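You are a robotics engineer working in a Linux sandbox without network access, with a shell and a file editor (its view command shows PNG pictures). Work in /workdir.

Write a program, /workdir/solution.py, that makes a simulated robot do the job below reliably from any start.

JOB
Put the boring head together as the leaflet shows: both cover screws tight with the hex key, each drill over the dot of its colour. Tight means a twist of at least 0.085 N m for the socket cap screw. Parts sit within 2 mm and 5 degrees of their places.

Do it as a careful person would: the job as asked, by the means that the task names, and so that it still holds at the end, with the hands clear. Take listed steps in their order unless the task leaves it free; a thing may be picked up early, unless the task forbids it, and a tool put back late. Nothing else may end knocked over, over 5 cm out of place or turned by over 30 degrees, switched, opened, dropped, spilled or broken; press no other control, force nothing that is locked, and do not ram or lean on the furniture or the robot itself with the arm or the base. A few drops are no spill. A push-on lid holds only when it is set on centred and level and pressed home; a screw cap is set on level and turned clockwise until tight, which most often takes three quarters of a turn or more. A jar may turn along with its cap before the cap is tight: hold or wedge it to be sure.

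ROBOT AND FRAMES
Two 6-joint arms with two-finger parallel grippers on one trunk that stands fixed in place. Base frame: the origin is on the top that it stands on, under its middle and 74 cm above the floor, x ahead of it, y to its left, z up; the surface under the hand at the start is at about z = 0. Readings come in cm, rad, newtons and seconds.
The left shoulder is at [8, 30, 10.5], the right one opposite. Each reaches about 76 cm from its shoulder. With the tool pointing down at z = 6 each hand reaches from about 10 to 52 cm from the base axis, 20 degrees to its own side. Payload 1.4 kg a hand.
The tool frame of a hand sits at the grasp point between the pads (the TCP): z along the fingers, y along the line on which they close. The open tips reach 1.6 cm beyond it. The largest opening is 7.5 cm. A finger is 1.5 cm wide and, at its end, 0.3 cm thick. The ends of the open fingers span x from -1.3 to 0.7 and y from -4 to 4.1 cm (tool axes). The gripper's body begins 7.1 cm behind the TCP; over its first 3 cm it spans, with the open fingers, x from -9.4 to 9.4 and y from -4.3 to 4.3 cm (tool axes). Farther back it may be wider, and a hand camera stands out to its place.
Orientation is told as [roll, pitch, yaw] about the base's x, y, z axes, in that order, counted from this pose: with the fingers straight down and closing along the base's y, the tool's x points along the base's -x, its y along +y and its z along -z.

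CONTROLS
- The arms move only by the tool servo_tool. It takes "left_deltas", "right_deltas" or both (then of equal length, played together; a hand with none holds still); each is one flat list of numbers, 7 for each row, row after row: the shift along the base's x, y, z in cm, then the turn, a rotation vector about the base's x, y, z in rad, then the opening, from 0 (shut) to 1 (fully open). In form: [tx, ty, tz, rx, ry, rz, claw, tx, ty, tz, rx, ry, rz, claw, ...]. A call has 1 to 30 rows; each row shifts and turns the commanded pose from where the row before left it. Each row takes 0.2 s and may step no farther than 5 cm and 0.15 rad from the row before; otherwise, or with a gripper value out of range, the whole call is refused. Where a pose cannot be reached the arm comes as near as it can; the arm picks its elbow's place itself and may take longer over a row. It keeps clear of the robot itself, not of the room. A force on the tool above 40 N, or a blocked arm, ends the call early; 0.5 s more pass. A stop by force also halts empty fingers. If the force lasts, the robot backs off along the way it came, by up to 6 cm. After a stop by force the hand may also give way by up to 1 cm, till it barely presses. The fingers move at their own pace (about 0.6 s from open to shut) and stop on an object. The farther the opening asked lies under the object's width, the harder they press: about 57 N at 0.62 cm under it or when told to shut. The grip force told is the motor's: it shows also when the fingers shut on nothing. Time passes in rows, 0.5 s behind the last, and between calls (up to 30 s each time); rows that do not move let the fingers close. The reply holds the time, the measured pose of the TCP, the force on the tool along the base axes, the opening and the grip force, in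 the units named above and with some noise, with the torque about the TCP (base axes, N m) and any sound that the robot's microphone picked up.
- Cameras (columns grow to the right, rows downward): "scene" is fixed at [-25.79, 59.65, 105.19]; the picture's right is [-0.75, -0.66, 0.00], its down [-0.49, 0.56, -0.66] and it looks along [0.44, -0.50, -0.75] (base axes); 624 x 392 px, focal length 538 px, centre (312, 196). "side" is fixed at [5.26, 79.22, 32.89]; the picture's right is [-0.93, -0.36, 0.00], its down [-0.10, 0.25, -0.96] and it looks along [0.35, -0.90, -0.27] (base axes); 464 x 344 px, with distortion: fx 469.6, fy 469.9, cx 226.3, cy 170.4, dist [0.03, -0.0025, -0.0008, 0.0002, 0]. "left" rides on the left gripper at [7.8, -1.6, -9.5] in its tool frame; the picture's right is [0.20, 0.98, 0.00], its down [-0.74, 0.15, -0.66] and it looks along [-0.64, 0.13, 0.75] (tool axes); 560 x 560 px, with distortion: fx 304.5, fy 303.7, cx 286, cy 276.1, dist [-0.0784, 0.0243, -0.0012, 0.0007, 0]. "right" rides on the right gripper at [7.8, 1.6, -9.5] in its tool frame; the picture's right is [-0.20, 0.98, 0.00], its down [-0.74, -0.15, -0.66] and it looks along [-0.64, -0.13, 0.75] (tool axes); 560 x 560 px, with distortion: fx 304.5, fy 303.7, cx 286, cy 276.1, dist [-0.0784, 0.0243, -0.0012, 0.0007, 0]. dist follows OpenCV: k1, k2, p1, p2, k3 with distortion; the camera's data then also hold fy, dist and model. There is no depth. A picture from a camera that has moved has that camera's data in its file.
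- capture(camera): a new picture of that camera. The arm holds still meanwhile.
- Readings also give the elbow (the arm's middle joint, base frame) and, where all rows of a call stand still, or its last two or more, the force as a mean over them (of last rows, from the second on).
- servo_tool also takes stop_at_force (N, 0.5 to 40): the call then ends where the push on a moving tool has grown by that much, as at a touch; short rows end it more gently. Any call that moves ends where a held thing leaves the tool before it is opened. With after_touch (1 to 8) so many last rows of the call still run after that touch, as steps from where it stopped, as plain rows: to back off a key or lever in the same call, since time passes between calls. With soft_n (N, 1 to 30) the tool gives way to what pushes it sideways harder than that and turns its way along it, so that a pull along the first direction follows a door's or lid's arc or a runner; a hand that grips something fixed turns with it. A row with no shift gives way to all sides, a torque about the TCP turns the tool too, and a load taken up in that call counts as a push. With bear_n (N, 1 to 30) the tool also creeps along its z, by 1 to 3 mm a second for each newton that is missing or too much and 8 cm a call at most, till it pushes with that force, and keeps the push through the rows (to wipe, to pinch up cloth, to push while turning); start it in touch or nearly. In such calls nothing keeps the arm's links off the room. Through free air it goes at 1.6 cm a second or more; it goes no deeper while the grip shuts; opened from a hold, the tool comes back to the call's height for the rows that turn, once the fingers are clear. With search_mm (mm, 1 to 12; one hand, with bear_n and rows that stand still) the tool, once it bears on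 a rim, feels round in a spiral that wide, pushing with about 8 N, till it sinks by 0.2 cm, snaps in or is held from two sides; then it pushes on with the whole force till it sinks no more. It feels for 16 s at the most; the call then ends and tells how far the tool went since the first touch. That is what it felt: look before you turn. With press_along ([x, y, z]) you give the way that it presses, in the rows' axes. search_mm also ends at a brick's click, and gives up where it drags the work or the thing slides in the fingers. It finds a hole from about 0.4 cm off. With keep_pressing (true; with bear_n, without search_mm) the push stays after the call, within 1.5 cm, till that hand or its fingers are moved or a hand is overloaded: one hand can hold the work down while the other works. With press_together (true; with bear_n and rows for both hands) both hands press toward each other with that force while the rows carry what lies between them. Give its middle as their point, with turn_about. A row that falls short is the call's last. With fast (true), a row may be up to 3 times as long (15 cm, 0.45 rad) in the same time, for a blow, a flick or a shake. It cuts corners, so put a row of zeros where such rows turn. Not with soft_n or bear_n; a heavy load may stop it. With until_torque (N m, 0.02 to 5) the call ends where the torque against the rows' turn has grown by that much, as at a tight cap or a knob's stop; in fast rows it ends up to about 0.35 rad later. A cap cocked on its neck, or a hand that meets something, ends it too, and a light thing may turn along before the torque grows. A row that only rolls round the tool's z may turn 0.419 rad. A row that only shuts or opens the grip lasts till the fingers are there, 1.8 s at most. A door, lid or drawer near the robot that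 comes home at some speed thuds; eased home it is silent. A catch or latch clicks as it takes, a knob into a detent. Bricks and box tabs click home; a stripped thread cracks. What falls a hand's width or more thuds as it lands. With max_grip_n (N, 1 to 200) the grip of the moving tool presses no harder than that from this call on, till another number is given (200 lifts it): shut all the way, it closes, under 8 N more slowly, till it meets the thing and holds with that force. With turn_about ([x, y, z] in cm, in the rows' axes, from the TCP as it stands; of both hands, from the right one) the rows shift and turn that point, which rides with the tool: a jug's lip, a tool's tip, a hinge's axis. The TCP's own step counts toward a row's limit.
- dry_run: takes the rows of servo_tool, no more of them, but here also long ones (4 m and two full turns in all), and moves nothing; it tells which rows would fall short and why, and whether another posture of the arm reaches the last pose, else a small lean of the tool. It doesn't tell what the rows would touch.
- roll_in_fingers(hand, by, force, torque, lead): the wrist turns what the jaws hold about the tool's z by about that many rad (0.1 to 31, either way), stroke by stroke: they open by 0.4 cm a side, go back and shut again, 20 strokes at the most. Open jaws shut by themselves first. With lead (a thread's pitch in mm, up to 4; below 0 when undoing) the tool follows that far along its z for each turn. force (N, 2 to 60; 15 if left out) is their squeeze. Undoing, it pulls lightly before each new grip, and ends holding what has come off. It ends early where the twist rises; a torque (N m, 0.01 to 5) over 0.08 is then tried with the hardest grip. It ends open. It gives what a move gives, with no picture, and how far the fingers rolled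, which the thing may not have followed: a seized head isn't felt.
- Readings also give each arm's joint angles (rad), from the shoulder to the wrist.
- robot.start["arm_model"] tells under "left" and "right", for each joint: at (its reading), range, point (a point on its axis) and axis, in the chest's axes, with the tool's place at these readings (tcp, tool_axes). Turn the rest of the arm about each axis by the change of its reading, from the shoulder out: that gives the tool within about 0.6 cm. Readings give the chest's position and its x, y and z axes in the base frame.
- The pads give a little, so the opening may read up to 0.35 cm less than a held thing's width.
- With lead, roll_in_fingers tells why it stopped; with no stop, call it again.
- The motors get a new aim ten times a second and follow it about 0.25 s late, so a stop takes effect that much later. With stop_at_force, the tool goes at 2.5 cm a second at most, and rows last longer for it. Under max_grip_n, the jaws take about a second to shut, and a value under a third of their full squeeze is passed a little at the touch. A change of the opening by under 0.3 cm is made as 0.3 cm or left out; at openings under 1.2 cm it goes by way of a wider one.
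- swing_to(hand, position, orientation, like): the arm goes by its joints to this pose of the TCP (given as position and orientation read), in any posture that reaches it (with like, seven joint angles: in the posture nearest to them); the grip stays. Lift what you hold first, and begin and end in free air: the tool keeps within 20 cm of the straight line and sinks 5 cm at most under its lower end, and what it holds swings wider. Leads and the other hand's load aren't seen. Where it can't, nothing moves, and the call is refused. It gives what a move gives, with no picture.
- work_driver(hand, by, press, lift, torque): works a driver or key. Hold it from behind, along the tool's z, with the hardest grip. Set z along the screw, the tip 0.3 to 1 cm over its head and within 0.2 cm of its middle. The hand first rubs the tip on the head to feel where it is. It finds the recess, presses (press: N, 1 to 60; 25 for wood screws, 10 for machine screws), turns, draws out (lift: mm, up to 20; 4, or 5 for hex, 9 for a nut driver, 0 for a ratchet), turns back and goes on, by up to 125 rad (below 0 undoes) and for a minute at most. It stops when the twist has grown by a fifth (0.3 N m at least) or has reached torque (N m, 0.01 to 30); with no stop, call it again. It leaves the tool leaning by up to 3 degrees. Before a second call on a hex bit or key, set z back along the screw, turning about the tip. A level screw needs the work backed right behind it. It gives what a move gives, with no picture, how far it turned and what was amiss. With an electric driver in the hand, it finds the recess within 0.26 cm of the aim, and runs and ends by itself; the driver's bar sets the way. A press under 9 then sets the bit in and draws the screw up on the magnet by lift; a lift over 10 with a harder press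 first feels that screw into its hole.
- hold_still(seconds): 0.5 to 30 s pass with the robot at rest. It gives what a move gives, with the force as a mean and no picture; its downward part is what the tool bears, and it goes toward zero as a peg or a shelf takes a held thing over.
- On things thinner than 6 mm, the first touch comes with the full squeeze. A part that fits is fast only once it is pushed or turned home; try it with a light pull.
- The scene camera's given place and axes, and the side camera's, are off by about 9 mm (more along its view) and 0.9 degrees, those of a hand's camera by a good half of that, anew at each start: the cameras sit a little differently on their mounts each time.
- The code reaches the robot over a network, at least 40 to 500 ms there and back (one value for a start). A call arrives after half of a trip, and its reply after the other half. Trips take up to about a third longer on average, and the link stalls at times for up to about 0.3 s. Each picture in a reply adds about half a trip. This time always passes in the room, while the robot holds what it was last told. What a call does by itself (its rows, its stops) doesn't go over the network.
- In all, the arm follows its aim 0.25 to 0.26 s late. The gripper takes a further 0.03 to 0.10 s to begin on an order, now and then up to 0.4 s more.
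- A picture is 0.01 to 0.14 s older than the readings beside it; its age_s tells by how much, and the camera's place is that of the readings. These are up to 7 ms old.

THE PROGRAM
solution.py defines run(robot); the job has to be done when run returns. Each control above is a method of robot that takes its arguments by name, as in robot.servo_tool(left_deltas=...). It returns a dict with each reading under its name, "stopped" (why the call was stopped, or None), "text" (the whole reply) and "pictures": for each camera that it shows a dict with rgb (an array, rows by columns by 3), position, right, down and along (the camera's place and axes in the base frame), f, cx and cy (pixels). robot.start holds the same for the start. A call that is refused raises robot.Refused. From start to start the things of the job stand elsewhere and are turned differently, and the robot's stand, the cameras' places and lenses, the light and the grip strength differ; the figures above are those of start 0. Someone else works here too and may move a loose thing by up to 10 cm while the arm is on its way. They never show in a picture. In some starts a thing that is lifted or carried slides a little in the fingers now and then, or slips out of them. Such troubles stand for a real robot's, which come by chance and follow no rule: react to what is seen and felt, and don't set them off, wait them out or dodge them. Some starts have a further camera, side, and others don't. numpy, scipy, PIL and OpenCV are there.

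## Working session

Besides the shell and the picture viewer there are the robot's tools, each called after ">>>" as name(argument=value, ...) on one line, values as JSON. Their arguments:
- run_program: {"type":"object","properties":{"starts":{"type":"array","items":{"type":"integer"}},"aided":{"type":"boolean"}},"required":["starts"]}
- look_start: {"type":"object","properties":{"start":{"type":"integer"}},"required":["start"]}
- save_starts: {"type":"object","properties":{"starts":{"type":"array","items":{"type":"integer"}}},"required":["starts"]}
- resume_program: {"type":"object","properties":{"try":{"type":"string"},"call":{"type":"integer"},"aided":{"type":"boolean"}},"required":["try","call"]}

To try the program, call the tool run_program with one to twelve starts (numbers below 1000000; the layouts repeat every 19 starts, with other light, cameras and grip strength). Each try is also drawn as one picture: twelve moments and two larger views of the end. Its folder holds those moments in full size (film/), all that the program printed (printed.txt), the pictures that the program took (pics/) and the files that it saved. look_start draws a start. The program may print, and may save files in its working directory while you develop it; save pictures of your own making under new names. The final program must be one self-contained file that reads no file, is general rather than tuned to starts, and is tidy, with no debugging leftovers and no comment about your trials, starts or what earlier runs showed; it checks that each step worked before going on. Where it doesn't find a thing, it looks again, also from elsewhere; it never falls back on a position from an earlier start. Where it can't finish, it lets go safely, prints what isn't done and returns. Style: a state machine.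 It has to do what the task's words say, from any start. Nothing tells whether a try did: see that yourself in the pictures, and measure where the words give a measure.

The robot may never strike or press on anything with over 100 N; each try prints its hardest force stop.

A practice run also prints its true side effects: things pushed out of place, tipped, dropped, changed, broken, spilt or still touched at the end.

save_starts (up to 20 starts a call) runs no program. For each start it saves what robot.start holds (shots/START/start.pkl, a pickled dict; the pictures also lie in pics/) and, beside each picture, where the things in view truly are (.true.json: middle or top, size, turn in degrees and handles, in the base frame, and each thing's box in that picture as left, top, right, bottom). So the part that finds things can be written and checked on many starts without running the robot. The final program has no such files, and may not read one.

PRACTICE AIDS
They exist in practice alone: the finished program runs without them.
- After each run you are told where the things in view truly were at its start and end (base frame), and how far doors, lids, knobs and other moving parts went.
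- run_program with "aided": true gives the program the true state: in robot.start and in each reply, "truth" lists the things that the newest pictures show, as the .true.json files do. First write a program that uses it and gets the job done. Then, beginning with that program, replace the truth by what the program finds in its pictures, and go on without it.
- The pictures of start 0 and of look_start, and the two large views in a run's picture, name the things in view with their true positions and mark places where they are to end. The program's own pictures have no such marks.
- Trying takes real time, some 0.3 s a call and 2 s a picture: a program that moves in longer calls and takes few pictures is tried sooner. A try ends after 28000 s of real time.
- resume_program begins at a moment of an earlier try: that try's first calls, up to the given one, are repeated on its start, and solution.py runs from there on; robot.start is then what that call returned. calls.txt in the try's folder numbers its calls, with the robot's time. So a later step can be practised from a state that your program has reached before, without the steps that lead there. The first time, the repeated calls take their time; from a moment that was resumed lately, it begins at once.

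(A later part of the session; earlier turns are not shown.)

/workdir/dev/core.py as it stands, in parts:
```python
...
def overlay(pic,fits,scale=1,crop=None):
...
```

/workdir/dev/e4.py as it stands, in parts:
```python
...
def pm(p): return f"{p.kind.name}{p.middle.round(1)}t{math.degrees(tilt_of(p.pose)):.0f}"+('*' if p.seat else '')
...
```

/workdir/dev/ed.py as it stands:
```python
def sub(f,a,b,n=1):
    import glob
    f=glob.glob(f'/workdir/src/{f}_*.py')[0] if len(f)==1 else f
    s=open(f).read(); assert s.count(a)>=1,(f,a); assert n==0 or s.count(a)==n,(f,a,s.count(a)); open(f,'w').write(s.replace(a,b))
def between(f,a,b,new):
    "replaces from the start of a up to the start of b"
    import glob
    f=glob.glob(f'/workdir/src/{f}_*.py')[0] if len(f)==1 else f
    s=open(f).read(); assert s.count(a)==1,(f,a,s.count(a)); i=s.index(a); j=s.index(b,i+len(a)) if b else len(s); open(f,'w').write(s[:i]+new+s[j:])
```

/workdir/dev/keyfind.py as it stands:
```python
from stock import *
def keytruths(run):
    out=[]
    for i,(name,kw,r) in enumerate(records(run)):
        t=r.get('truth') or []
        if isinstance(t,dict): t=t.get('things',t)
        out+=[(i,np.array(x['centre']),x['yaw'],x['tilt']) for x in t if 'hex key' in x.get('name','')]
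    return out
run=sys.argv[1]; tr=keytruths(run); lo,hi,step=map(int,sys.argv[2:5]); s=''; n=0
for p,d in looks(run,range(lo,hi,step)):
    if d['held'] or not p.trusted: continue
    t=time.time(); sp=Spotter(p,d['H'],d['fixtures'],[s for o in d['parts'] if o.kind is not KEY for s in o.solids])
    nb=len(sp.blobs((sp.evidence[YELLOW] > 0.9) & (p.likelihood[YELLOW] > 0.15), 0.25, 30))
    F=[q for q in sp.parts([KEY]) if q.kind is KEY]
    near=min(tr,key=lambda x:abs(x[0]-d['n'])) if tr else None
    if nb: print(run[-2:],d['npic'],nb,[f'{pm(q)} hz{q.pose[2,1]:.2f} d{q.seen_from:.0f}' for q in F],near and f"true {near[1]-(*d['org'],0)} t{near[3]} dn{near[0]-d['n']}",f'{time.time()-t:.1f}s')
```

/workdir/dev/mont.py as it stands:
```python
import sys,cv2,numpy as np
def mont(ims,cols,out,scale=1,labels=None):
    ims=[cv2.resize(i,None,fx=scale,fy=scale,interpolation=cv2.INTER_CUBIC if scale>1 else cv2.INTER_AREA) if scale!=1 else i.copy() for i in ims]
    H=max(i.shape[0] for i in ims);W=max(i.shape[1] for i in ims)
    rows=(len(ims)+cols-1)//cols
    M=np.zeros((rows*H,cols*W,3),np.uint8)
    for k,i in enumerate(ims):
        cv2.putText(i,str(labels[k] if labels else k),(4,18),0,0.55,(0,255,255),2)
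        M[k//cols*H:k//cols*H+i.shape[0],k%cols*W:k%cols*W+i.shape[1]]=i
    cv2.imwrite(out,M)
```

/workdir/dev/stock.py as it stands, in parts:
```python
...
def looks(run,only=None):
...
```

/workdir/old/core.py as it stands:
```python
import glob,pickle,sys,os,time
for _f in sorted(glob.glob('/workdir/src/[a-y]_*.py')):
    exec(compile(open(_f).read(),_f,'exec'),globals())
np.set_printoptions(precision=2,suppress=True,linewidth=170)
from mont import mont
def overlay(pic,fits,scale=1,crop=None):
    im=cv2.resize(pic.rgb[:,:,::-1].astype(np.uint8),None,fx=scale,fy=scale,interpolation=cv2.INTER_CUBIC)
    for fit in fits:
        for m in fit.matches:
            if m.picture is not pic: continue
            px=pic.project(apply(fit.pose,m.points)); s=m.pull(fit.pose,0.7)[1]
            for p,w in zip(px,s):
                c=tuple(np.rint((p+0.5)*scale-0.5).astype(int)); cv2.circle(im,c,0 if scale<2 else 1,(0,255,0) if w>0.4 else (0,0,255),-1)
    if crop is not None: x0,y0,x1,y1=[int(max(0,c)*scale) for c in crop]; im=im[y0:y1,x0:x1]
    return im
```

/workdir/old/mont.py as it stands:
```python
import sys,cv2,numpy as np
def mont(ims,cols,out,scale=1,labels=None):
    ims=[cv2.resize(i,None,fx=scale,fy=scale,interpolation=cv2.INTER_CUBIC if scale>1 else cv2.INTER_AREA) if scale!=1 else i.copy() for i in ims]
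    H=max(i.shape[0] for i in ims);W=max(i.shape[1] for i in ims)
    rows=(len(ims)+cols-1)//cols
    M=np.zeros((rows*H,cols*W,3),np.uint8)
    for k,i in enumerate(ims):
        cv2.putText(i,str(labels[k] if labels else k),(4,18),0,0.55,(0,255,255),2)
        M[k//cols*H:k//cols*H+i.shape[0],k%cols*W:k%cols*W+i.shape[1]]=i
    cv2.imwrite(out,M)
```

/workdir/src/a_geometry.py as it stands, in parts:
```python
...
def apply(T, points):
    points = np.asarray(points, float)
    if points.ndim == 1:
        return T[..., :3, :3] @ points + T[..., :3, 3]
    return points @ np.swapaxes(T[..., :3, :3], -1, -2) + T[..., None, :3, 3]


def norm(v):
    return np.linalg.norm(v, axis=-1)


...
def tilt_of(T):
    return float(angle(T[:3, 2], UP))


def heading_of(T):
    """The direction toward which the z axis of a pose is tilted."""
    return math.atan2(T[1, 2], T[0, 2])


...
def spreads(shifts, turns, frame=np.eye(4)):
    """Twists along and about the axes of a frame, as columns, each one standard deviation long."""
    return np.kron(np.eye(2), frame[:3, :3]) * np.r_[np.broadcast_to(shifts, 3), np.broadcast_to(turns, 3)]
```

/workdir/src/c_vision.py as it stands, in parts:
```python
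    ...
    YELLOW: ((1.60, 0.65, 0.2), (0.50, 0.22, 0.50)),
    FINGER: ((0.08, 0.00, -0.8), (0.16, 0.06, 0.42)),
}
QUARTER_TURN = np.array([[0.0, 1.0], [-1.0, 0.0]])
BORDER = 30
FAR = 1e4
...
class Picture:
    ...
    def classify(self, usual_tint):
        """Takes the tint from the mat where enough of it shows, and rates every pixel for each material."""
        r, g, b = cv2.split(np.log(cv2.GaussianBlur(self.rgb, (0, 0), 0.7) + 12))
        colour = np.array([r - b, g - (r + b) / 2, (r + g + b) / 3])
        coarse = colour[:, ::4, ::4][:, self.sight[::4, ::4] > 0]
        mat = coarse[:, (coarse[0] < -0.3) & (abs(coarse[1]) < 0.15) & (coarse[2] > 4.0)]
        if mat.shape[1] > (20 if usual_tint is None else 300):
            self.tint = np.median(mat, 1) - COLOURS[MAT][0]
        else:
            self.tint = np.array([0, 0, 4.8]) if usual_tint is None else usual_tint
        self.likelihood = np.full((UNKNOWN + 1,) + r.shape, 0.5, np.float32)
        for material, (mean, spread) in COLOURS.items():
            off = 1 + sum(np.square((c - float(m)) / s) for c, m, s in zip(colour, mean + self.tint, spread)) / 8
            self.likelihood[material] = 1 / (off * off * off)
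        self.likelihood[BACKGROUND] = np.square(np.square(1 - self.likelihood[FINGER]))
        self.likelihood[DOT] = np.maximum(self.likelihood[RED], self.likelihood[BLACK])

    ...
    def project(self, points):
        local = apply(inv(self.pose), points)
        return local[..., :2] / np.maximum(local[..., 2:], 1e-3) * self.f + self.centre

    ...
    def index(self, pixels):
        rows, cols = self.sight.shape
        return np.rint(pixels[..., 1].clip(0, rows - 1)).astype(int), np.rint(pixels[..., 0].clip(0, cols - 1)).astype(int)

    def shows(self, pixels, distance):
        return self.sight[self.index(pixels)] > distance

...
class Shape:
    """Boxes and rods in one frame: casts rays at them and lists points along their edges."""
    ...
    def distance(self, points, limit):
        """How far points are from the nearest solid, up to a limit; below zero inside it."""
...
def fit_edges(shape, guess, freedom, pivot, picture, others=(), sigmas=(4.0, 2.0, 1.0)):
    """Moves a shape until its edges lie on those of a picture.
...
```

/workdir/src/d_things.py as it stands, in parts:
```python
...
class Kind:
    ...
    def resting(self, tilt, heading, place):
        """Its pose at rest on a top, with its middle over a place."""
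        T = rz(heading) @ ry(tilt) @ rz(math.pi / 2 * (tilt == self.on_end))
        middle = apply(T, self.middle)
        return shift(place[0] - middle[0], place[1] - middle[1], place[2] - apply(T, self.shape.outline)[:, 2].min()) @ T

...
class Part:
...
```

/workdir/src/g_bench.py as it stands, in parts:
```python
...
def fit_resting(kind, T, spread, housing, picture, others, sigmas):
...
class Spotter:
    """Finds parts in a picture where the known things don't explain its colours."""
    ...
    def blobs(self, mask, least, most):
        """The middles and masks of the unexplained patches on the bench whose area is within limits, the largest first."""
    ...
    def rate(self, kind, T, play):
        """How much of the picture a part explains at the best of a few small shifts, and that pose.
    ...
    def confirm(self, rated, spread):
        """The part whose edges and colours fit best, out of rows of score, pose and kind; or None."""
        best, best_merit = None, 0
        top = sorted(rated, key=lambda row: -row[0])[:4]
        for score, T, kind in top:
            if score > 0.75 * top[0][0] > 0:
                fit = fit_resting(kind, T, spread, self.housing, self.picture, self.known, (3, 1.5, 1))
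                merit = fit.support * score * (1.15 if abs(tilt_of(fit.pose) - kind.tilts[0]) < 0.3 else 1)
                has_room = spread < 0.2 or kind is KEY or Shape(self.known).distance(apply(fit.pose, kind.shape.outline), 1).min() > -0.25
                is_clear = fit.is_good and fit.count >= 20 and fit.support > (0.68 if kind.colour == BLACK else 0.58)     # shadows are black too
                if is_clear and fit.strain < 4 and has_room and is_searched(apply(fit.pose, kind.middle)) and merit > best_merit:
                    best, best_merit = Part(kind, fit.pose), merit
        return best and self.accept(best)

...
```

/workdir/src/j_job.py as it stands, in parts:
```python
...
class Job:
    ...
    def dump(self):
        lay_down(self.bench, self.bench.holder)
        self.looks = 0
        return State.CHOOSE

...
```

```bash
cd /workdir/dev; cat > /tmp/a.py <<'E'
from stock import *
rows=[]
for run in ['036_start%d'%n for n in (82,83,84,85,86,87,88,89)]+['034_start92']:
    k=0
    for p,d in looks(run, range(0,400,2)):
        if not p.trusted: continue
        keys=[q for q in d['parts'] if q.kind is KEY]
        for q in keys:
            c=apply(q.pose,(0,0,8.1)); pts=apply(q.pose,np.c_[np.zeros(9),np.linspace(-2.6,2.6,9),np.full(9,8.1)])
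            px=p.project(pts); ok=p.shows(px,FAR/2)
            if ok.sum()<5: continue
            i=p.index(px[ok]); rgb=np.median(p.rgb[i],0); l=np.median(p.likelihood[YELLOW][i])
            r,g,b=np.log(rgb+12); col=np.array([r-b,g-(r+b)/2,(r+g+b)/3])-p.tint
            rows.append((run,d['npic'],l,rgb,col,norm(c-p.eye)))
pickle.dump(rows,open('/tmp/yrows.pkl','wb'))
print(len(rows),np.percentile([r[2] for r in rows],[5,10,25,50,75]))
for r in rows:
    if r[2]<0.15: print(r[0][-7:],r[1],f'{r[2]:.2f}',r[3].round(),r[4],f'{r[5]:.0f}')
E
time PYTHONPATH=$PYTHONPATH:. python /tmp/a.py | tail -70
```

```text
Traceback (most recent call last):
  File "/tmp/a.py", line 5, in <module>
    for p,d in looks(run, range(0,400,2)):
               ~~~~~^^^^^^^^^^^^^^^^^^^^^
  File "/workdir/dev/stock.py", line 6, in looks
    f=open((glob.glob(f'/workdir/runs/{run}*/looks.pkl')+glob.glob(f'/workdir/v/{run}*/looks.pkl'))[0],'rb'); L={}
           ~~~~~~~~~~~~~~~~~~~~~~~~~~~~~~~~~~~~~~~~~~~~~~~~~~~~~~~~~~~~~~~~~~~~~~~~~~~~~~~~~~~~~~~~^^^
IndexError: list index out of range

real	0m18.069s
user	0m17.970s
sys	0m0.280s
```

```bash
cd /workdir/dev; ls ../runs/036_start*/looks.pkl ../runs/034_start92/ ../v | head -40; sed -i "s/\['036_start%d'%n for n in (82,83,84,85,86,87,88,89)\]+\['034_start92'\]/['036_start%d'%n for n in (82,83,84,85,86,87,88,89)]/" /tmp/a.py; time PYTHONPATH=$PYTHONPATH:. python /tmp/a.py | tail -70
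```

```text
../runs/036_start82/looks.pkl
../runs/036_start83/looks.pkl
../runs/036_start84/looks.pkl
../runs/036_start85/looks.pkl
../runs/036_start86/looks.pkl
../runs/036_start87/looks.pkl
../runs/036_start88/looks.pkl
../runs/036_start89/looks.pkl
../runs/036_start92/looks.pkl

../runs/034_start92/:
calls.txt
film
film.png
pics
printed.txt
solution.py

../v:
028_start1
028_start2
028_start4
028_start5
a.png
all.txt
b.png
k.png
m.png
m2.png
ov
s0.png
s18.png
s9.png
x
180 [0.05 0.07 0.14 0.35 0.64]
start82 22 0.07 [246. 218. 133.] [0.38 0.17 0.73] 16
start82 36 0.15 [254. 254. 119.] [0.54 0.35 0.66] 18
start82 48 0.13 [209. 181.  90.] [0.59 0.25 0.45] 16
start82 84 0.15 [248. 231. 112.] [0.57 0.3  0.48] 17
start85 26 0.07 [240. 236. 144.] [0.28 0.21 0.52] 17
start85 34 0.07 [239. 220. 135.] [0.34 0.18 0.62] 15
start85 40 0.07 [254. 254. 160.] [0.24 0.2  0.52] 18
start85 50 0.06 [252. 250. 163.] [0.21 0.18 0.57] 17
start85 58 0.04 [253. 252. 186.] [0.1  0.13 0.68] 17
start85 66 0.06 [254. 238. 155.] [0.27 0.16 0.65] 15
start85 70 0.05 [255. 255. 179.] [0.14 0.15 0.48] 18
start85 82 0.08 [249. 223. 128.] [0.42 0.19 0.58] 15
start85 88 0.08 [240. 210. 117.] [0.47 0.2  0.58] 15
start85 98 0.11 [254. 251. 133.] [0.41 0.28 0.27] 18
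start85 106 0.08 [254. 234. 137.] [0.38 0.2  0.59] 15
start85 114 0.07 [248. 246. 149.] [0.28 0.22 0.53] 17
start85 120 0.07 [250. 248. 149.] [0.28 0.22 0.51] 17
start85 126 0.07 [244. 242. 146.] [0.28 0.22 0.52] 17
start85 132 0.12 [242. 209. 106.] [0.57 0.24 0.57] 15
start85 136 0.08 [244. 241. 142.] [0.31 0.23 0.51] 18
start85 142 0.15 [255. 228. 107.] [0.6  0.28 0.51] 15
start86 32 0.14 [255. 248. 124.] [0.52 0.29 0.44] 14
start86 42 0.12 [253. 248. 131.] [0.47 0.27 0.45] 26
start86 50 0.14 [250. 240. 118.] [0.54 0.29 0.43] 19
start86 70 0.14 [232. 221. 109.] [0.55 0.29 0.43] 19
start86 98 0.14 [235. 227. 114.] [0.52 0.28 0.45] 19
start87 56 0.11 [225. 216. 115.] [0.42 0.27 0.29] 28
start87 82 0.04 [244. 248. 189.] [0.03 0.12 0.46] 18
start87 92 0.05 [233. 239. 171.] [0.1  0.16 0.4 ] 19
start87 102 0.04 [253. 254. 191.] [0.06 0.12 0.43] 19
start87 104 0.04 [252. 255. 196.] [0.03 0.11 0.46] 19
start87 110 0.03 [255. 255. 214.] [-0.04  0.07  0.4 ] 27
start87 116 0.04 [232. 235. 176.] [0.06 0.13 0.42] 18
start87 120 0.04 [248. 252. 194.] [0.03 0.11 0.44] 19
start88 20 0.07 [254. 253. 154.] [0.28 0.22 0.38] 14
start88 24 0.06 [255. 255. 169.] [0.2  0.19 0.36] 19
start88 30 0.06 [254. 254. 171.] [0.18 0.18 0.38] 18
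start88 36 0.01 [102. 123. 125.] [-0.36  0.08  0.04] 16
start88 38 0.08 [255. 254. 153.] [0.29 0.23 0.36] 18
start88 40 0.10 [255. 254. 141.] [0.36 0.27 0.31] 15
start88 62 0.06 [253. 253. 164.] [0.22 0.2  0.39] 19
start88 64 0.07 [253. 253. 156.] [0.26 0.22 0.42] 15
start88 68 0.06 [255. 255. 169.] [0.2  0.18 0.38] 19
start88 72 0.06 [255. 255. 166.] [0.21 0.19 0.43] 18
start88 78 0.07 [255. 254. 163.] [0.23 0.2  0.38] 18
start88 80 0.10 [255. 255. 140.] [0.37 0.27 0.34] 15
start88 86 0.07 [254. 255. 159.] [0.25 0.21 0.36] 18
start88 88 0.08 [254. 254. 151.] [0.29 0.24 0.34] 15
start88 92 0.07 [254. 253. 162.] [0.23 0.2  0.31] 19
start88 94 0.07 [255. 254. 156.] [0.27 0.22 0.38] 14
start89 12 0.14 [147. 122.  61.] [ 0.66  0.23 -0.07] 11
real	0m19.278s
user	0m19.170s
sys	0m0.292s
```

```bash
cd /workdir/dev; cat > /tmp/e.py <<'E'
from ed import *
sub('c','''    FINGER: ((0.08, 0.00, -0.8), (0.16, 0.06, 0.42)),
}
''','''    FINGER: ((0.08, 0.00, -0.8), (0.16, 0.06, 0.42)),
}
GLARE = ((0.45, 0.25, 0.5), (0.28, 0.085, 0.28))    # the key's glossy yellow in bright light
''')
sub('c','''        for material, (mean, spread) in COLOURS.items():
            off = 1 + sum(np.square((c - float(m)) / s) for c, m, s in zip(colour, mean + self.tint, spread)) / 8
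            self.likelihood[material] = 1 / (off * off * off)
''','''
        def likeness(mean, spread):
            off = 1 + sum(np.square((c - float(m)) / s) for c, m, s in zip(colour, mean + self.tint, spread)) / 8
            return 1 / (off * off * off)

        for material, (mean, spread) in COLOURS.items():
            self.likelihood[material] = likeness(mean, spread)
        self.likelihood[YELLOW] = np.maximum(self.likelihood[YELLOW], likeness(*GLARE))
''')
sub('g','''if is_clear and fit.strain < 4 and''','''if is_clear and fit.strain < (7 if kind is KEY else 4) and''')
E
PYTHONPATH=$PYTHONPATH:. python /tmp/e.py; for r in 82 84 85 87 88 89; do (python keyfind.py 036_start$r 14 130 7 > /tmp/kf$r.txt 2>&1 &) ; done; sleep 100; cat /tmp/kf8[2457-9].txt | cut -c1-170
```

```text
82 21 1 [] None 5.9s
82 28 1 ['key[-2.6  2.8  1.6]t84 hz-0.01 d20'] None 1.5s
82 42 1 ['key[-3.3  2.6  1.7]t86 hz-0.02 d17'] None 1.9s
82 49 1 [] None 5.5s
82 56 1 ['key[-10.8   0.7   3.4]t114 hz0.00 d17'] None 5.3s
82 63 1 ['key[-3.8  0.1  1.7]t85 hz0.02 d18'] None 0.9s
82 70 1 [] None 2.6s
82 77 1 [] None 2.4s
82 84 1 [] None 1.7s
82 91 1 ['key[-3.9 -0.3  1.6]t83 hz0.02 d17'] None 0.3s
82 98 1 ['key[-10.5   2.    2.7]t108 hz0.02 d20'] None 1.4s
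82 105 1 ['key[-10.6   1.7   2.9]t107 hz-0.01 d19'] None 1.2s
84 14 1 ['key[  8.5 -19.1   5.4]t179 hz-0.01 d16'] None 1.6s
84 21 1 ['key[ 10.4 -19.    5.3]t179 hz-0.02 d20'] None 1.8s
84 28 1 ['key[ 11.8 -20.6   5.4]t179 hz0.01 d17'] None 2.3s
84 35 1 ['key[ 11.6 -19.5   5.3]t179 hz0.02 d14'] None 1.6s
84 42 1 ['key[  9.9 -19.9   5.3]t180 hz-0.01 d17'] None 2.6s
84 49 1 ['key[ 10.  -19.9   5.3]t180 hz0.00 d17'] None 2.9s
84 56 1 ['key[ 10.4 -19.    5.4]t179 hz-0.00 d13'] None 1.5s
84 63 1 ['key[-13.3 -27.4   0.7]t91 hz-0.04 d17'] None 1.5s
84 70 1 [] None 4.4s
84 77 1 ['key[-14.2 -29.3   0.8]t92 hz-0.11 d15'] None 1.4s
85 28 1 ['key[-10.6 -16.5   1.7]t90 hz-0.07 d15'] None 1.3s
85 35 1 ['key[-10.4 -17.3   1.7]t90 hz0.00 d16'] None 1.4s
85 42 1 ['key[-10.5 -17.4   1.7]t90 hz0.00 d16'] None 1.4s
85 49 1 ['key[-10.  -17.    1.6]t90 hz-0.01 d15'] None 1.0s
85 63 1 [] None 3.2s
85 70 1 [] None 5.6s
85 77 1 ['key[-11.8 -19.6   3.1]t52 hz0.78 d28'] None 4.5s
85 84 1 ['key[-10.5 -17.7   1.7]t89 hz0.01 d33'] None 0.9s
85 91 1 [] None 1.9s
85 98 1 ['key[-10.5 -17.8   1.7]t90 hz-0.00 d19'] None 0.6s
85 105 1 ['key[-10.5 -17.8   1.7]t90 hz0.00 d17'] None 0.6s
85 112 1 ['key[-10.6 -17.7   1.7]t89 hz-0.02 d20'] None 0.5s
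85 119 1 ['key[-10.7 -18.    1.6]t90 hz0.01 d24'] None 0.7s
85 126 1 ['key[-10.8 -18.1   1.7]t90 hz0.00 d18'] None 0.6s
87 21 1 ['key[ 10.5 -27.    5.6]t0 hz-0.00 d18'] true [ 10.5 -27.    5.6] t0 dn-29 3.0s
87 28 1 [] true [ 10.5 -27.    5.6] t0 dn-54 4.0s
87 35 1 ['key[ -7.6 -13.5   5.2]t96 hz0.99 d16'] true [ 10.5 -27.    5.6] t0 dn-78 5.1s
87 56 4 [] true [-15.4 -21.5   1.7] t90 dn63 9.4s
87 70 1 ['key[-15.4 -21.5   1.7]t89 hz-0.03 d12'] true [-15.4 -21.5   1.7] t90 dn0 1.0s
87 77 1 ['key[-15.3 -21.5   1.7]t89 hz-0.03 d17'] true [-15.4 -21.5   1.7] t90 dn0 0.5s
87 91 1 ['key[-12.6 -21.    1.6]t90 hz0.02 d29'] true [-12.7 -21.    1.7] t90 dn-4 1.0s
87 98 1 ['key[-12.5 -21.2   1.7]t90 hz0.00 d18'] true [-12.7 -21.    1.7] t90 dn-36 0.7s
87 105 1 ['key[-12.6 -21.1   1.7]t91 hz-0.01 d14'] true [-12.7 -21.    1.7] t90 dn-57 0.5s
87 112 1 ['key[-12.6 -21.2   1.7]t90 hz-0.01 d18'] true [-12.7 -21.    1.7] t90 dn-83 0.7s
87 119 1 ['key[-12.5 -21.1   1.6]t91 hz-0.00 d19'] true [-12.7 -21.    1.7] t90 dn-111 0.3s
87 126 1 ['key[-12.4 -21.    1.7]t90 hz0.00 d18'] true [-12.7 -21.    1.7] t90 dn-137 0.4s
88 21 1 ['key[-11.4 -18.    1.7]t91 hz-0.00 d15'] None 1.7s
88 28 1 ['key[-11.3 -18.2   1.7]t90 hz0.02 d18'] None 1.9s
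88 35 1 ['key[-11.2 -18.1   1.7]t90 hz0.02 d31'] None 1.6s
88 42 1 ['key[-11.3 -18.1   1.7]t91 hz0.02 d14'] None 1.8s
88 49 1 ['key[-11.5 -18.1   1.7]t90 hz-0.00 d17'] None 1.5s
88 56 1 ['key[-11.4 -18.1   1.7]t90 hz0.01 d31'] None 1.8s
88 63 1 ['key[-11.5 -18.1   1.7]t90 hz0.01 d15'] None 1.6s
88 70 1 ['key[-11.5 -18.1   1.8]t90 hz0.02 d13'] None 2.1s
88 77 1 ['key[-11.5 -18.    1.7]t90 hz0.01 d18'] None 2.0s
88 91 1 ['key[-13.7 -16.    1.7]t91 hz-0.01 d18'] None 1.7s
89 14 1 ['key[-12.2 -18.2   5.4]t0 hz0.00 d19'] None 1.9s
89 28 1 [] None 0.2s
89 91 2 [] None 9.1s
89 98 1 [] None 5.6s
```

```bash
cd /workdir/dev; cat pm.py; cat > /tmp/a.py <<'E'
from stock import *
ims=[]
for run,ps in (('036_start82',(21,49,70,77,84)),('036_start84',(70,)),('036_start85',(63,70,77,91)),('036_start87',(28,56))):
    for p,d in looks(run,ps):
        im=cv2.resize(p.rgb.astype(np.uint8)[:,:,::-1],(380,380),interpolation=cv2.INTER_AREA).copy()
        cv2.putText(im,f'{run[-2:]} {d["npic"]}',(5,20),0,0.6,(0,0,255),2); ims.append(im)
ims+=[ims[0]*0]*(-len(ims)%4)
cv2.imwrite('../v/m.png',np.vstack([np.hstack(ims[i:i+4]) for i in range(0,len(ims),4)]))
E
PYTHONPATH=$PYTHONPATH:. python /tmp/a.py
```

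```text
import sys,glob,cv2,os
sys.path.insert(0,'/workdir/dev')
from mont import mont
run,lo,hi=sys.argv[1],int(sys.argv[2]),int(sys.argv[3]); sc=float(sys.argv[4]) if len(sys.argv)>4 else 0.6; cols=int(sys.argv[5]) if len(sys.argv)>5 else 4
fs=sorted([f for f in glob.glob(f'/workdir/runs/{run}/pics/*.png') if lo<=int(os.path.basename(f).split('_')[0])<=hi],key=lambda f:int(os.path.basename(f).split('_')[0]))
mont([cv2.imread(f) for f in fs],cols,'/workdir/v/m.png',sc,[os.path.basename(f)[:-4] for f in fs]); print(len(fs))
```

View /workdir/v/m.png

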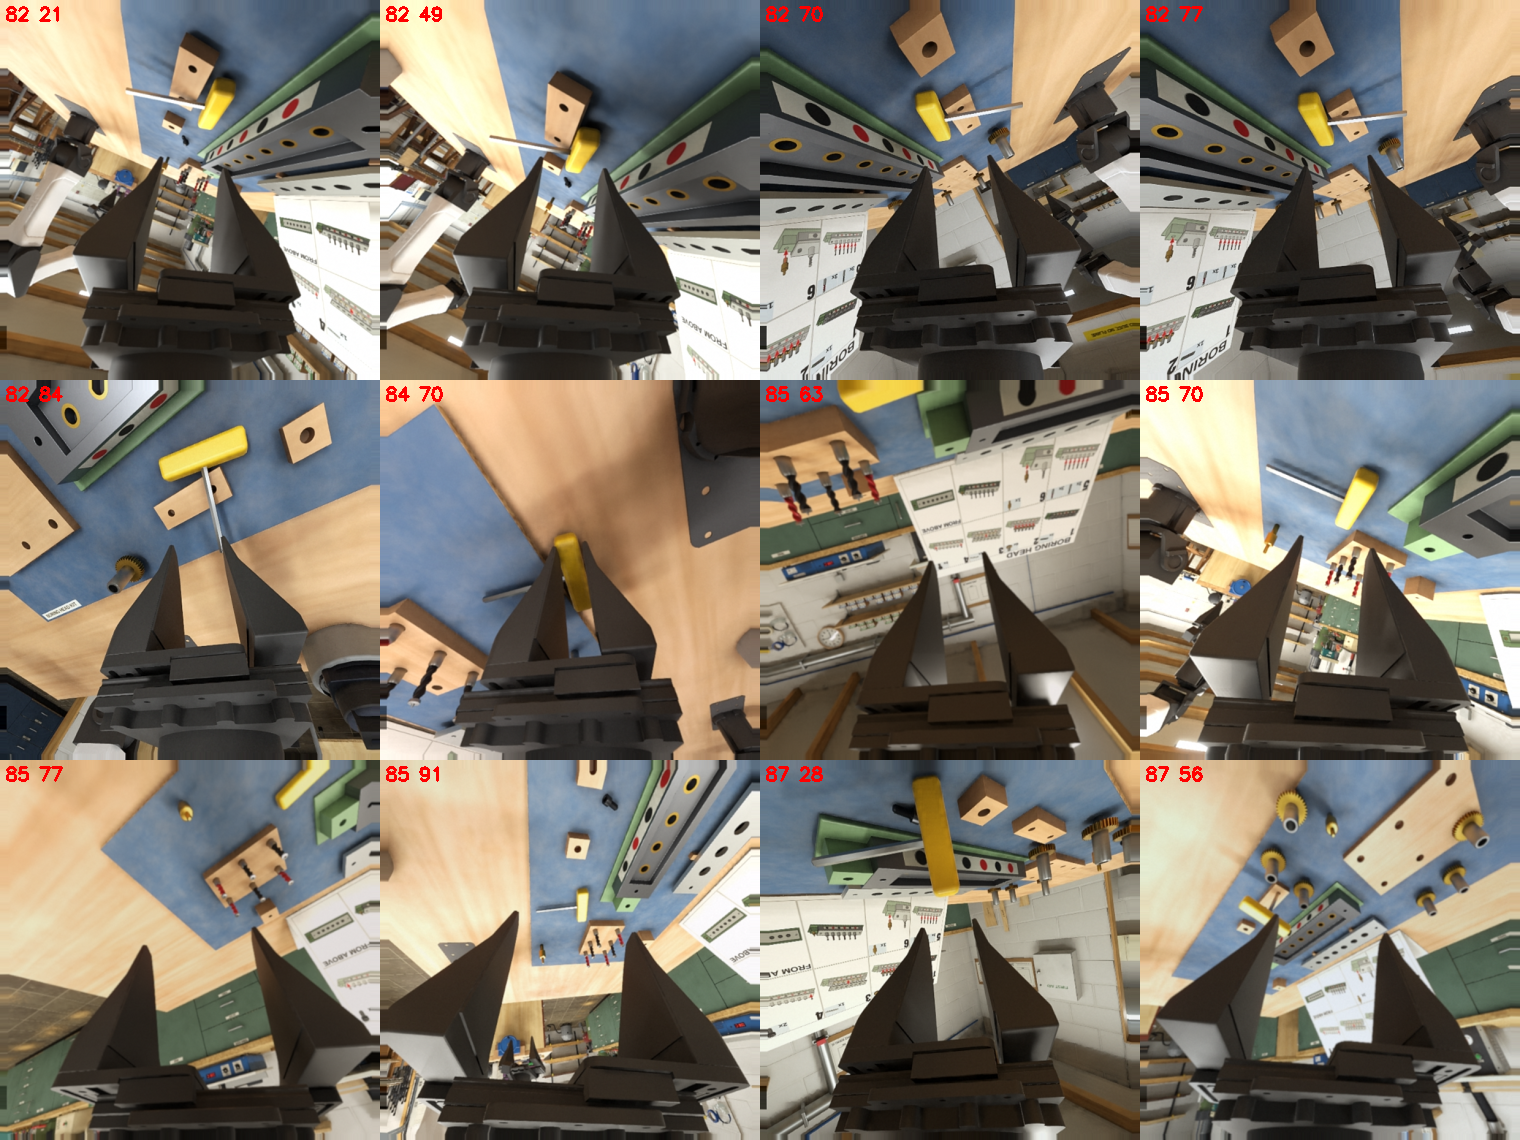

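```bash
cd /workdir/dev; cat > /tmp/a.py <<'E'
from stock import *
ims=[]
for run,ps in (('036_start82',(21,28,70,84)),('036_start85',(70,91))):
    for p,d in looks(run,ps):
        sp=Spotter(p,d['H'],d['fixtures'],[s for o in d['parts'] if o.kind is not KEY for s in o.solids])
        print(run,d['npic'])
        for pixel,patch in sp.blobs((sp.evidence[YELLOW] > 0.9) & (p.likelihood[YELLOW] > 0.15), 0.25, 30):
            for g in (sp.resting,sp.propped):
                rated=sorted([sp.rate(KEY,T,0.6) for T in g(KEY,pixel)],key=lambda r:-r[0])
                print('  ',g.__name__,pixel.round(),patch.sum(),len(rated))
                for s,T in rated[:4]:
                    f=fit_resting(KEY,T,0.25,d['H'],p,sp.known,(3,1.5,1))
                    print('     ',f'{s:.0f}',pm(Part(KEY,T)),f'h{math.degrees(heading_of(T)):.0f} hz{T[2,1]:.2f} ->',pm(Part(KEY,f.pose)),f'h{math.degrees(heading_of(f.pose)):.0f} s{f.support:.2f} n{f.count} st{f.strain:.1f}', f"room {Shape(sp.known).distance(apply(f.pose, KEY.shape.outline), 1).min():.2f}")
E
PYTHONPATH=$PYTHONPATH:. python /tmp/a.py
```

```text
036_start82 21
   resting [353. 169.] 2807 160
      3239 key[-3.2  2.4  1.7]t89 h-171 hz0.00 -> key[-3.4  2.5  1.7]t84 h-175 s0.54 n285 st2.8 room -0.23
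      3125 key[-3.1  2.1  1.7]t89 h180 hz0.00 -> key[-3.4  2.4  1.8]t85 h-175 s0.55 n284 st3.1 room -0.24
      3056 key[-10.5   1.3   1.7]t89 h9 hz0.00 -> key[-10.5   1.9   1.9]t86 h5 s0.49 n330 st4.4 room 0.34
      2728 key[-6.9  2.   5.4]t180 h0 hz0.00 -> key[-6.9  1.9  5.6]t179 h30 s0.32 n363 st2.4 room 0.15
   propped [353. 169.] 2807 137
      3065 key[-3.8  2.1  3.7]t120 h180 hz0.00 -> key[-3.7  1.7  3.6]t120 h-174 s0.43 n389 st1.9 room -0.17
      2837 key[-4.7  2.5  4.7]t140 h180 hz0.00 -> key[-4.8  2.5  4.6]t145 h-168 s0.38 n303 st1.6 room -0.44
      2831 key[-5.7  2.1  5.2]t160 h180 hz0.00 -> key[-5.8  2.3  5.5]t161 h178 s0.49 n371 st2.2 room 0.12
      2796 key[-10.1   2.3   3.7]t120 h0 hz0.00 -> key[-10.1   2.    3.3]t116 h2 s0.48 n376 st2.6 room -0.39
036_start82 28
   resting [353. 169.] 2714 160
      3193 key[-2.3  3.   1.7]t89 h-162 hz0.00 -> key[-2.6  2.8  1.6]t84 h-167 s0.61 n248 st2.7 room -0.21
      3028 key[-2.4  2.6  1.7]t89 h-171 hz0.00 -> key[-2.6  3.1  1.7]t86 h-167 s0.57 n251 st2.8 room -0.24
      2606 key[-6.   2.   5.4]t180 h9 hz0.00 -> key[-6.1  2.4  5.7]t179 h-147 s0.36 n330 st4.5 room 0.31
      2606 key[-6.   2.   5.4]t180 h-171 hz0.00 -> key[-6.1  2.4  5.7]t179 h-147 s0.36 n330 st4.5 room 0.31
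   propped [353. 169.] 2714 114
      2999 key[-6.9  2.9  6.1]t120 h90 hz0.86 -> key[-6.9  3.1  6.1]t120 h92 s0.46 n363 st1.3 room -0.03
      2874 key[-5.6  2.8  6.3]t160 h112 hz0.33 -> key[-5.6  2.2  6.1]t164 h123 s0.27 n341 st2.9 room -0.02
      2751 key[-9.3  0.7  2.5]t100 h22 hz0.00 -> key[-9.4  0.8  2.5]t101 h12 s0.72 n403 st1.0 room -0.05
      2573 key[-6.   3.6  6.5]t140 h112 hz0.64 -> key[-6.3  4.   6.2]t131 h111 s0.39 n290 st3.1 room -0.21
036_start82 70
   resting [282. 188.] 2861 160
      3339 key[-3.7  0.1  1.7]t89 h171 hz0.00 -> key[-3.9 -0.3  1.8]t84 h171 s0.49 n284 st3.3 room -0.26
      2855 key[-11.    1.    1.7]t89 h-9 hz0.00 -> key[-11.    0.4   1.9]t85 h-9 s0.49 n325 st4.2 room 0.30
      2617 key[-3.7 -0.7  1.7]t89 h162 hz0.00 -> key[-4.  -0.7  1.9]t84 h171 s0.47 n283 st3.9 room -0.24
      2525 key[-11.3   0.6   1.7]t89 h0 hz0.00 -> key[-11.    0.6   1.7]t82 h-9 s0.47 n351 st3.9 room -0.06
   propped [282. 188.] 2861 138
      2698 key[-8.2 -0.   6.3]t160 h-90 hz0.33 -> key[-8.1 -0.1  6.1]t153 h-88 s0.32 n239 st1.7 room -0.30
      2619 key[-4.4  0.4  3.7]t120 h180 hz0.00 -> key[-4.4  0.6  3.6]t125 h169 s0.41 n340 st1.4 room -0.45
      2405 key[-5.4  0.2  4.7]t140 h180 hz0.00 -> key[-5.4  0.3  4.7]t145 h167 s0.41 n256 st1.3 room -0.40
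      2391 key[-8.6 -1.4  6.5]t140 h-90 hz0.64 -> key[-8.5 -1.3  6.4]t138 h-92 s0.21 n368 st0.8 room -0.12
036_start82 84
   resting [334. 121.] 6562 184
      8702 key[-10.9   1.4   1.7]t89 h-9 hz0.00 -> key[-10.8   1.4   2. ]t86 h-12 s0.56 n268 st4.9 room 0.20
      8550 key[-3.8  0.2  1.7]t89 h171 hz0.00 -> key[-3.9 -0.   1.6]t81 h168 s0.57 n279 st3.9 room -0.24
      7845 key[-10.7   1.7   1.7]t89 h-18 hz0.00 -> key[-10.8   1.6   2.1]t92 h-13 s0.52 n264 st6.2 room -0.00
      7642 key[-3.7 -0.3  1.7]t89 h162 hz0.00 -> key[-3.9 -0.1  1.6]t81 h168 s0.57 n280 st4.1 room -0.24
   propped [334. 121.] 6562 206
      7309 key[-7.7  2.5  3.3]t60 h-90 hz0.87 -> key[-7.8  2.7  3.3]t55 h-88 s0.38 n263 st1.4 room -0.32
      6478 key[-4.3 -0.4  3.7]t120 h158 hz0.00 -> key[-4.1 -0.1  3.1]t112 h167 s0.54 n286 st4.6 room -0.26
      6467 key[-5.2 -0.3  4.7]t140 h158 hz0.00 -> key[-5.6 -0.2  4.8]t148 h154 s0.51 n329 st3.0 room -0.44
      6419 key[-6.5  2.7  3.3]t60 h-113 hz0.87 -> key[-6.5  2.5  3.2]t55 h-111 s0.35 n257 st1.4 room -0.44
036_start85 70
   resting [356. 186.] 2777 200
      2321 key[ -3.3 -15.5   1.7]t89 h-171 hz0.00 -> key[ -3.4 -15.7   1.6]t88 h-173 s0.52 n268 st4.0 room -0.45
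      2087 key[ -7.  -16.    5.4]t180 h9 hz0.00 -> key[ -6.9 -16.1   5.7]t178 h-176 s0.51 n352 st4.4 room 0.32
      2087 key[ -7.  -16.    5.4]t180 h-171 hz0.00 -> key[ -6.9 -16.1   5.7]t178 h-176 s0.51 n352 st4.4 room 0.32
      2018 key[-10.6 -16.6   1.7]t89 h9 hz0.00 -> key[-10.5 -16.8   1.6]t86 h8 s0.55 n373 st2.2 room 0.01
   propped [356. 186.] 2777 173
      1986 key[ -6.3 -14.7   6.4]t140 h112 hz0.64 -> key[ -6.3 -15.1   6.3]t145 h112 s0.29 n251 st1.8 room -0.16
      -0 key[-10.9 -12.1   3.3]t60 h0 hz0.00 -> key[-11.  -12.2   3.2]t63 h-1 s0.15 n373 st0.7 room 0.06
      0 key[-10.8 -14.9   1.9]t80 h0 hz0.00 -> key[-10.7 -15.5   1.7]t87 h8 s0.40 n371 st2.7 room 0.11
      0 key[-10.6 -16.1   2.4]t100 h0 hz0.00 -> key[-10.5 -16.8   2. ]t95 h7 s0.53 n403 st4.0 room -0.36
036_start85 91
   resting [329. 229.] 388 160
      243 key[ -9.9 -10.4   3. ]t66 h-63 hz0.91 -> key[ -9.5 -11.    3.1]t72 h-67 s0.37 n346 st6.0 room -0.42
      -0 key[-10.9 -16.    1.7]t89 h0 hz0.00 -> key[-10.7 -17.    1.8]t87 h11 s0.58 n395 st5.0 room 0.03
      0 key[-10.7 -16.9   1.7]t89 h9 hz0.00 -> key[-10.6 -17.6   1.7]t89 h11 s0.71 n386 st3.0 room 0.06
      0 key[-10.8 -17.5   1.7]t89 h18 hz0.00 -> key[-10.5 -17.7   1.7]t89 h11 s0.71 n386 st1.5 room 0.04
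   propped [329. 229.] 388 184
      372 key[ -7.2 -15.4   6.5]t140 h112 hz0.64 -> key[ -7.1 -15.7   6.3]t149 h115 s0.51 n302 st2.5 room -0.20
      349 key[ -7.1 -15.8   6. ]t120 h112 hz0.86 -> key[ -7.  -16.1   6. ]t115 h113 s0.43 n396 st1.7 room -0.00
      -0 key[-11.6 -12.5   3.3]t60 h0 hz0.00 -> key[-11.5 -12.7   3.3]t58 h8 s0.20 n376 st2.3 room -0.22
      -0 key[-11.2 -15.6   1.9]t80 h0 hz0.00 -> key[-10.8 -16.8   1.8]t81 h11 s0.50 n449 st6.5 room -0.08
```

```bash
cd /workdir/dev; grep -n "def overlay" -A25 core.py | head -60; grep -n "def mark" -A8 core.py
```

```text
8:def overlay(pic,fits,scale=1,crop=None):
9-    im=cv2.resize((255*(pic.rgb[:,:,::-1]/255)**0.75).astype(np.uint8),None,fx=scale,fy=scale,interpolation=cv2.INTER_CUBIC)
10-    for fit in fits:
11-        if not hasattr(fit,'marks'): mark(fit)
12-        for p,px,s in fit.marks:
13-            if p!=id(pic): continue
14-            for q,w in zip(px,s):
15-                c=tuple(np.rint((q+0.5)*scale-0.5).astype(int)); cv2.circle(im,c,0 if scale<3 else 1,(0,255,0) if w>0.4 else (0,0,255),-1)
16-    if crop is not None: x0,y0,x1,y1=[int(max(0,c)*scale) for c in crop]; im=im[y0:y1,x0:x1]
17-    return im
18-def mark(fit): fit.marks=[(id(m.picture),m.picture.project(apply(fit.pose,m.points)),m.found(fit.pose)) for m in fit.matches]
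19-def ph(T):
20-    "place, tilt, heading"
21-    return f"[{T[0,3]:.2f} {T[1,3]:.2f} {T[2,3]:.2f}] t{math.degrees(angle(T[:3,2],UP)):.1f} h{math.degrees(math.atan2(T[1,2],T[0,2])):.0f}"
22-def dd(A,B):
23-    d=difference(A,B); return f"{d[:3]} {np.degrees(d[3:]).round(1)}"
18:def mark(fit): fit.marks=[(id(m.picture),m.picture.project(apply(fit.pose,m.points)),m.found(fit.pose)) for m in fit.matches]
19-def ph(T):
20-    "place, tilt, heading"
21-    return f"[{T[0,3]:.2f} {T[1,3]:.2f} {T[2,3]:.2f}] t{math.degrees(angle(T[:3,2],UP)):.1f} h{math.degrees(math.atan2(T[1,2],T[0,2])):.0f}"
22-def dd(A,B):
23-    d=difference(A,B); return f"{d[:3]} {np.degrees(d[3:]).round(1)}"
```

```bash
cd /workdir/dev; cat > /tmp/a.py <<'E'
from stock import *
ims=[]
for run,ps,hd in (('036_start82',(70,84),(-9,-9)),('036_start85',(70,),(9,))):
    for (p,d),h in zip(looks(run,ps),hd):
        sp=Spotter(p,d['H'],d['fixtures'],[s for o in d['parts'] if o.kind is not KEY for s in o.solids])
        pixel,patch=sp.blobs((sp.evidence[YELLOW] > 0.9) & (p.likelihood[YELLOW] > 0.15), 0.25, 30)[0]
        T=min(sp.resting(KEY,pixel),key=lambda T:abs(tilt_of(T)-1.56)*10+abs(math.degrees(heading_of(T))-h)+T[2,3])
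        T=sp.rate(KEY,T,0.6)[1]
        row=[]
        for k in range(3):
            f=fit_resting(KEY,T,0.25,d['H'],p,sp.known,(3,1.5,1)) if k==0 else fit_edges(KEY.shape,T,spreads(0.4,0.15),apply(T,KEY.mark),p,sp.known,(10,6,3,1.5,1))
            T=f.pose; print(pm(Part(KEY,f.pose)),f'h{math.degrees(heading_of(f.pose)):.0f} s{f.support:.2f} n{f.count} st{f.strain:.1f}')
            c=p.project(apply(T,KEY.middle)).astype(int); c=np.maximum(c,85)
            row.append(overlay(p,[f],3,(c[0]-85,c[1]-70,c[0]+85,c[1]+70)))
        ims.append(np.hstack(row))
cv2.imwrite('../v/m.png',np.vstack(ims))
E
PYTHONPATH=$PYTHONPATH:. python /tmp/a.py
```

```text
key[-11.    0.4   1.9]t85 h-9 s0.49 n325 st4.2
key[-10.9   0.6   1.4]t79 h-9 s0.53 n257 st0.9
key[-10.9   0.6   1.3]t78 h-9 s0.55 n236 st0.2
key[-10.8   1.4   2. ]t86 h-12 s0.56 n268 st4.9
key[-10.8   1.4   2.9]t102 h-12 s0.74 n363 st1.9
key[-10.7   1.4   2.9]t105 h-12 s0.79 n346 st0.7
key[-10.5 -16.8   1.6]t86 h8 s0.55 n373 st2.2
key[-10.4 -17.4   1.7]t90 h8 s0.79 n393 st1.7
key[-10.4 -17.4   1.7]t90 h8 s0.79 n394 st0.1
```

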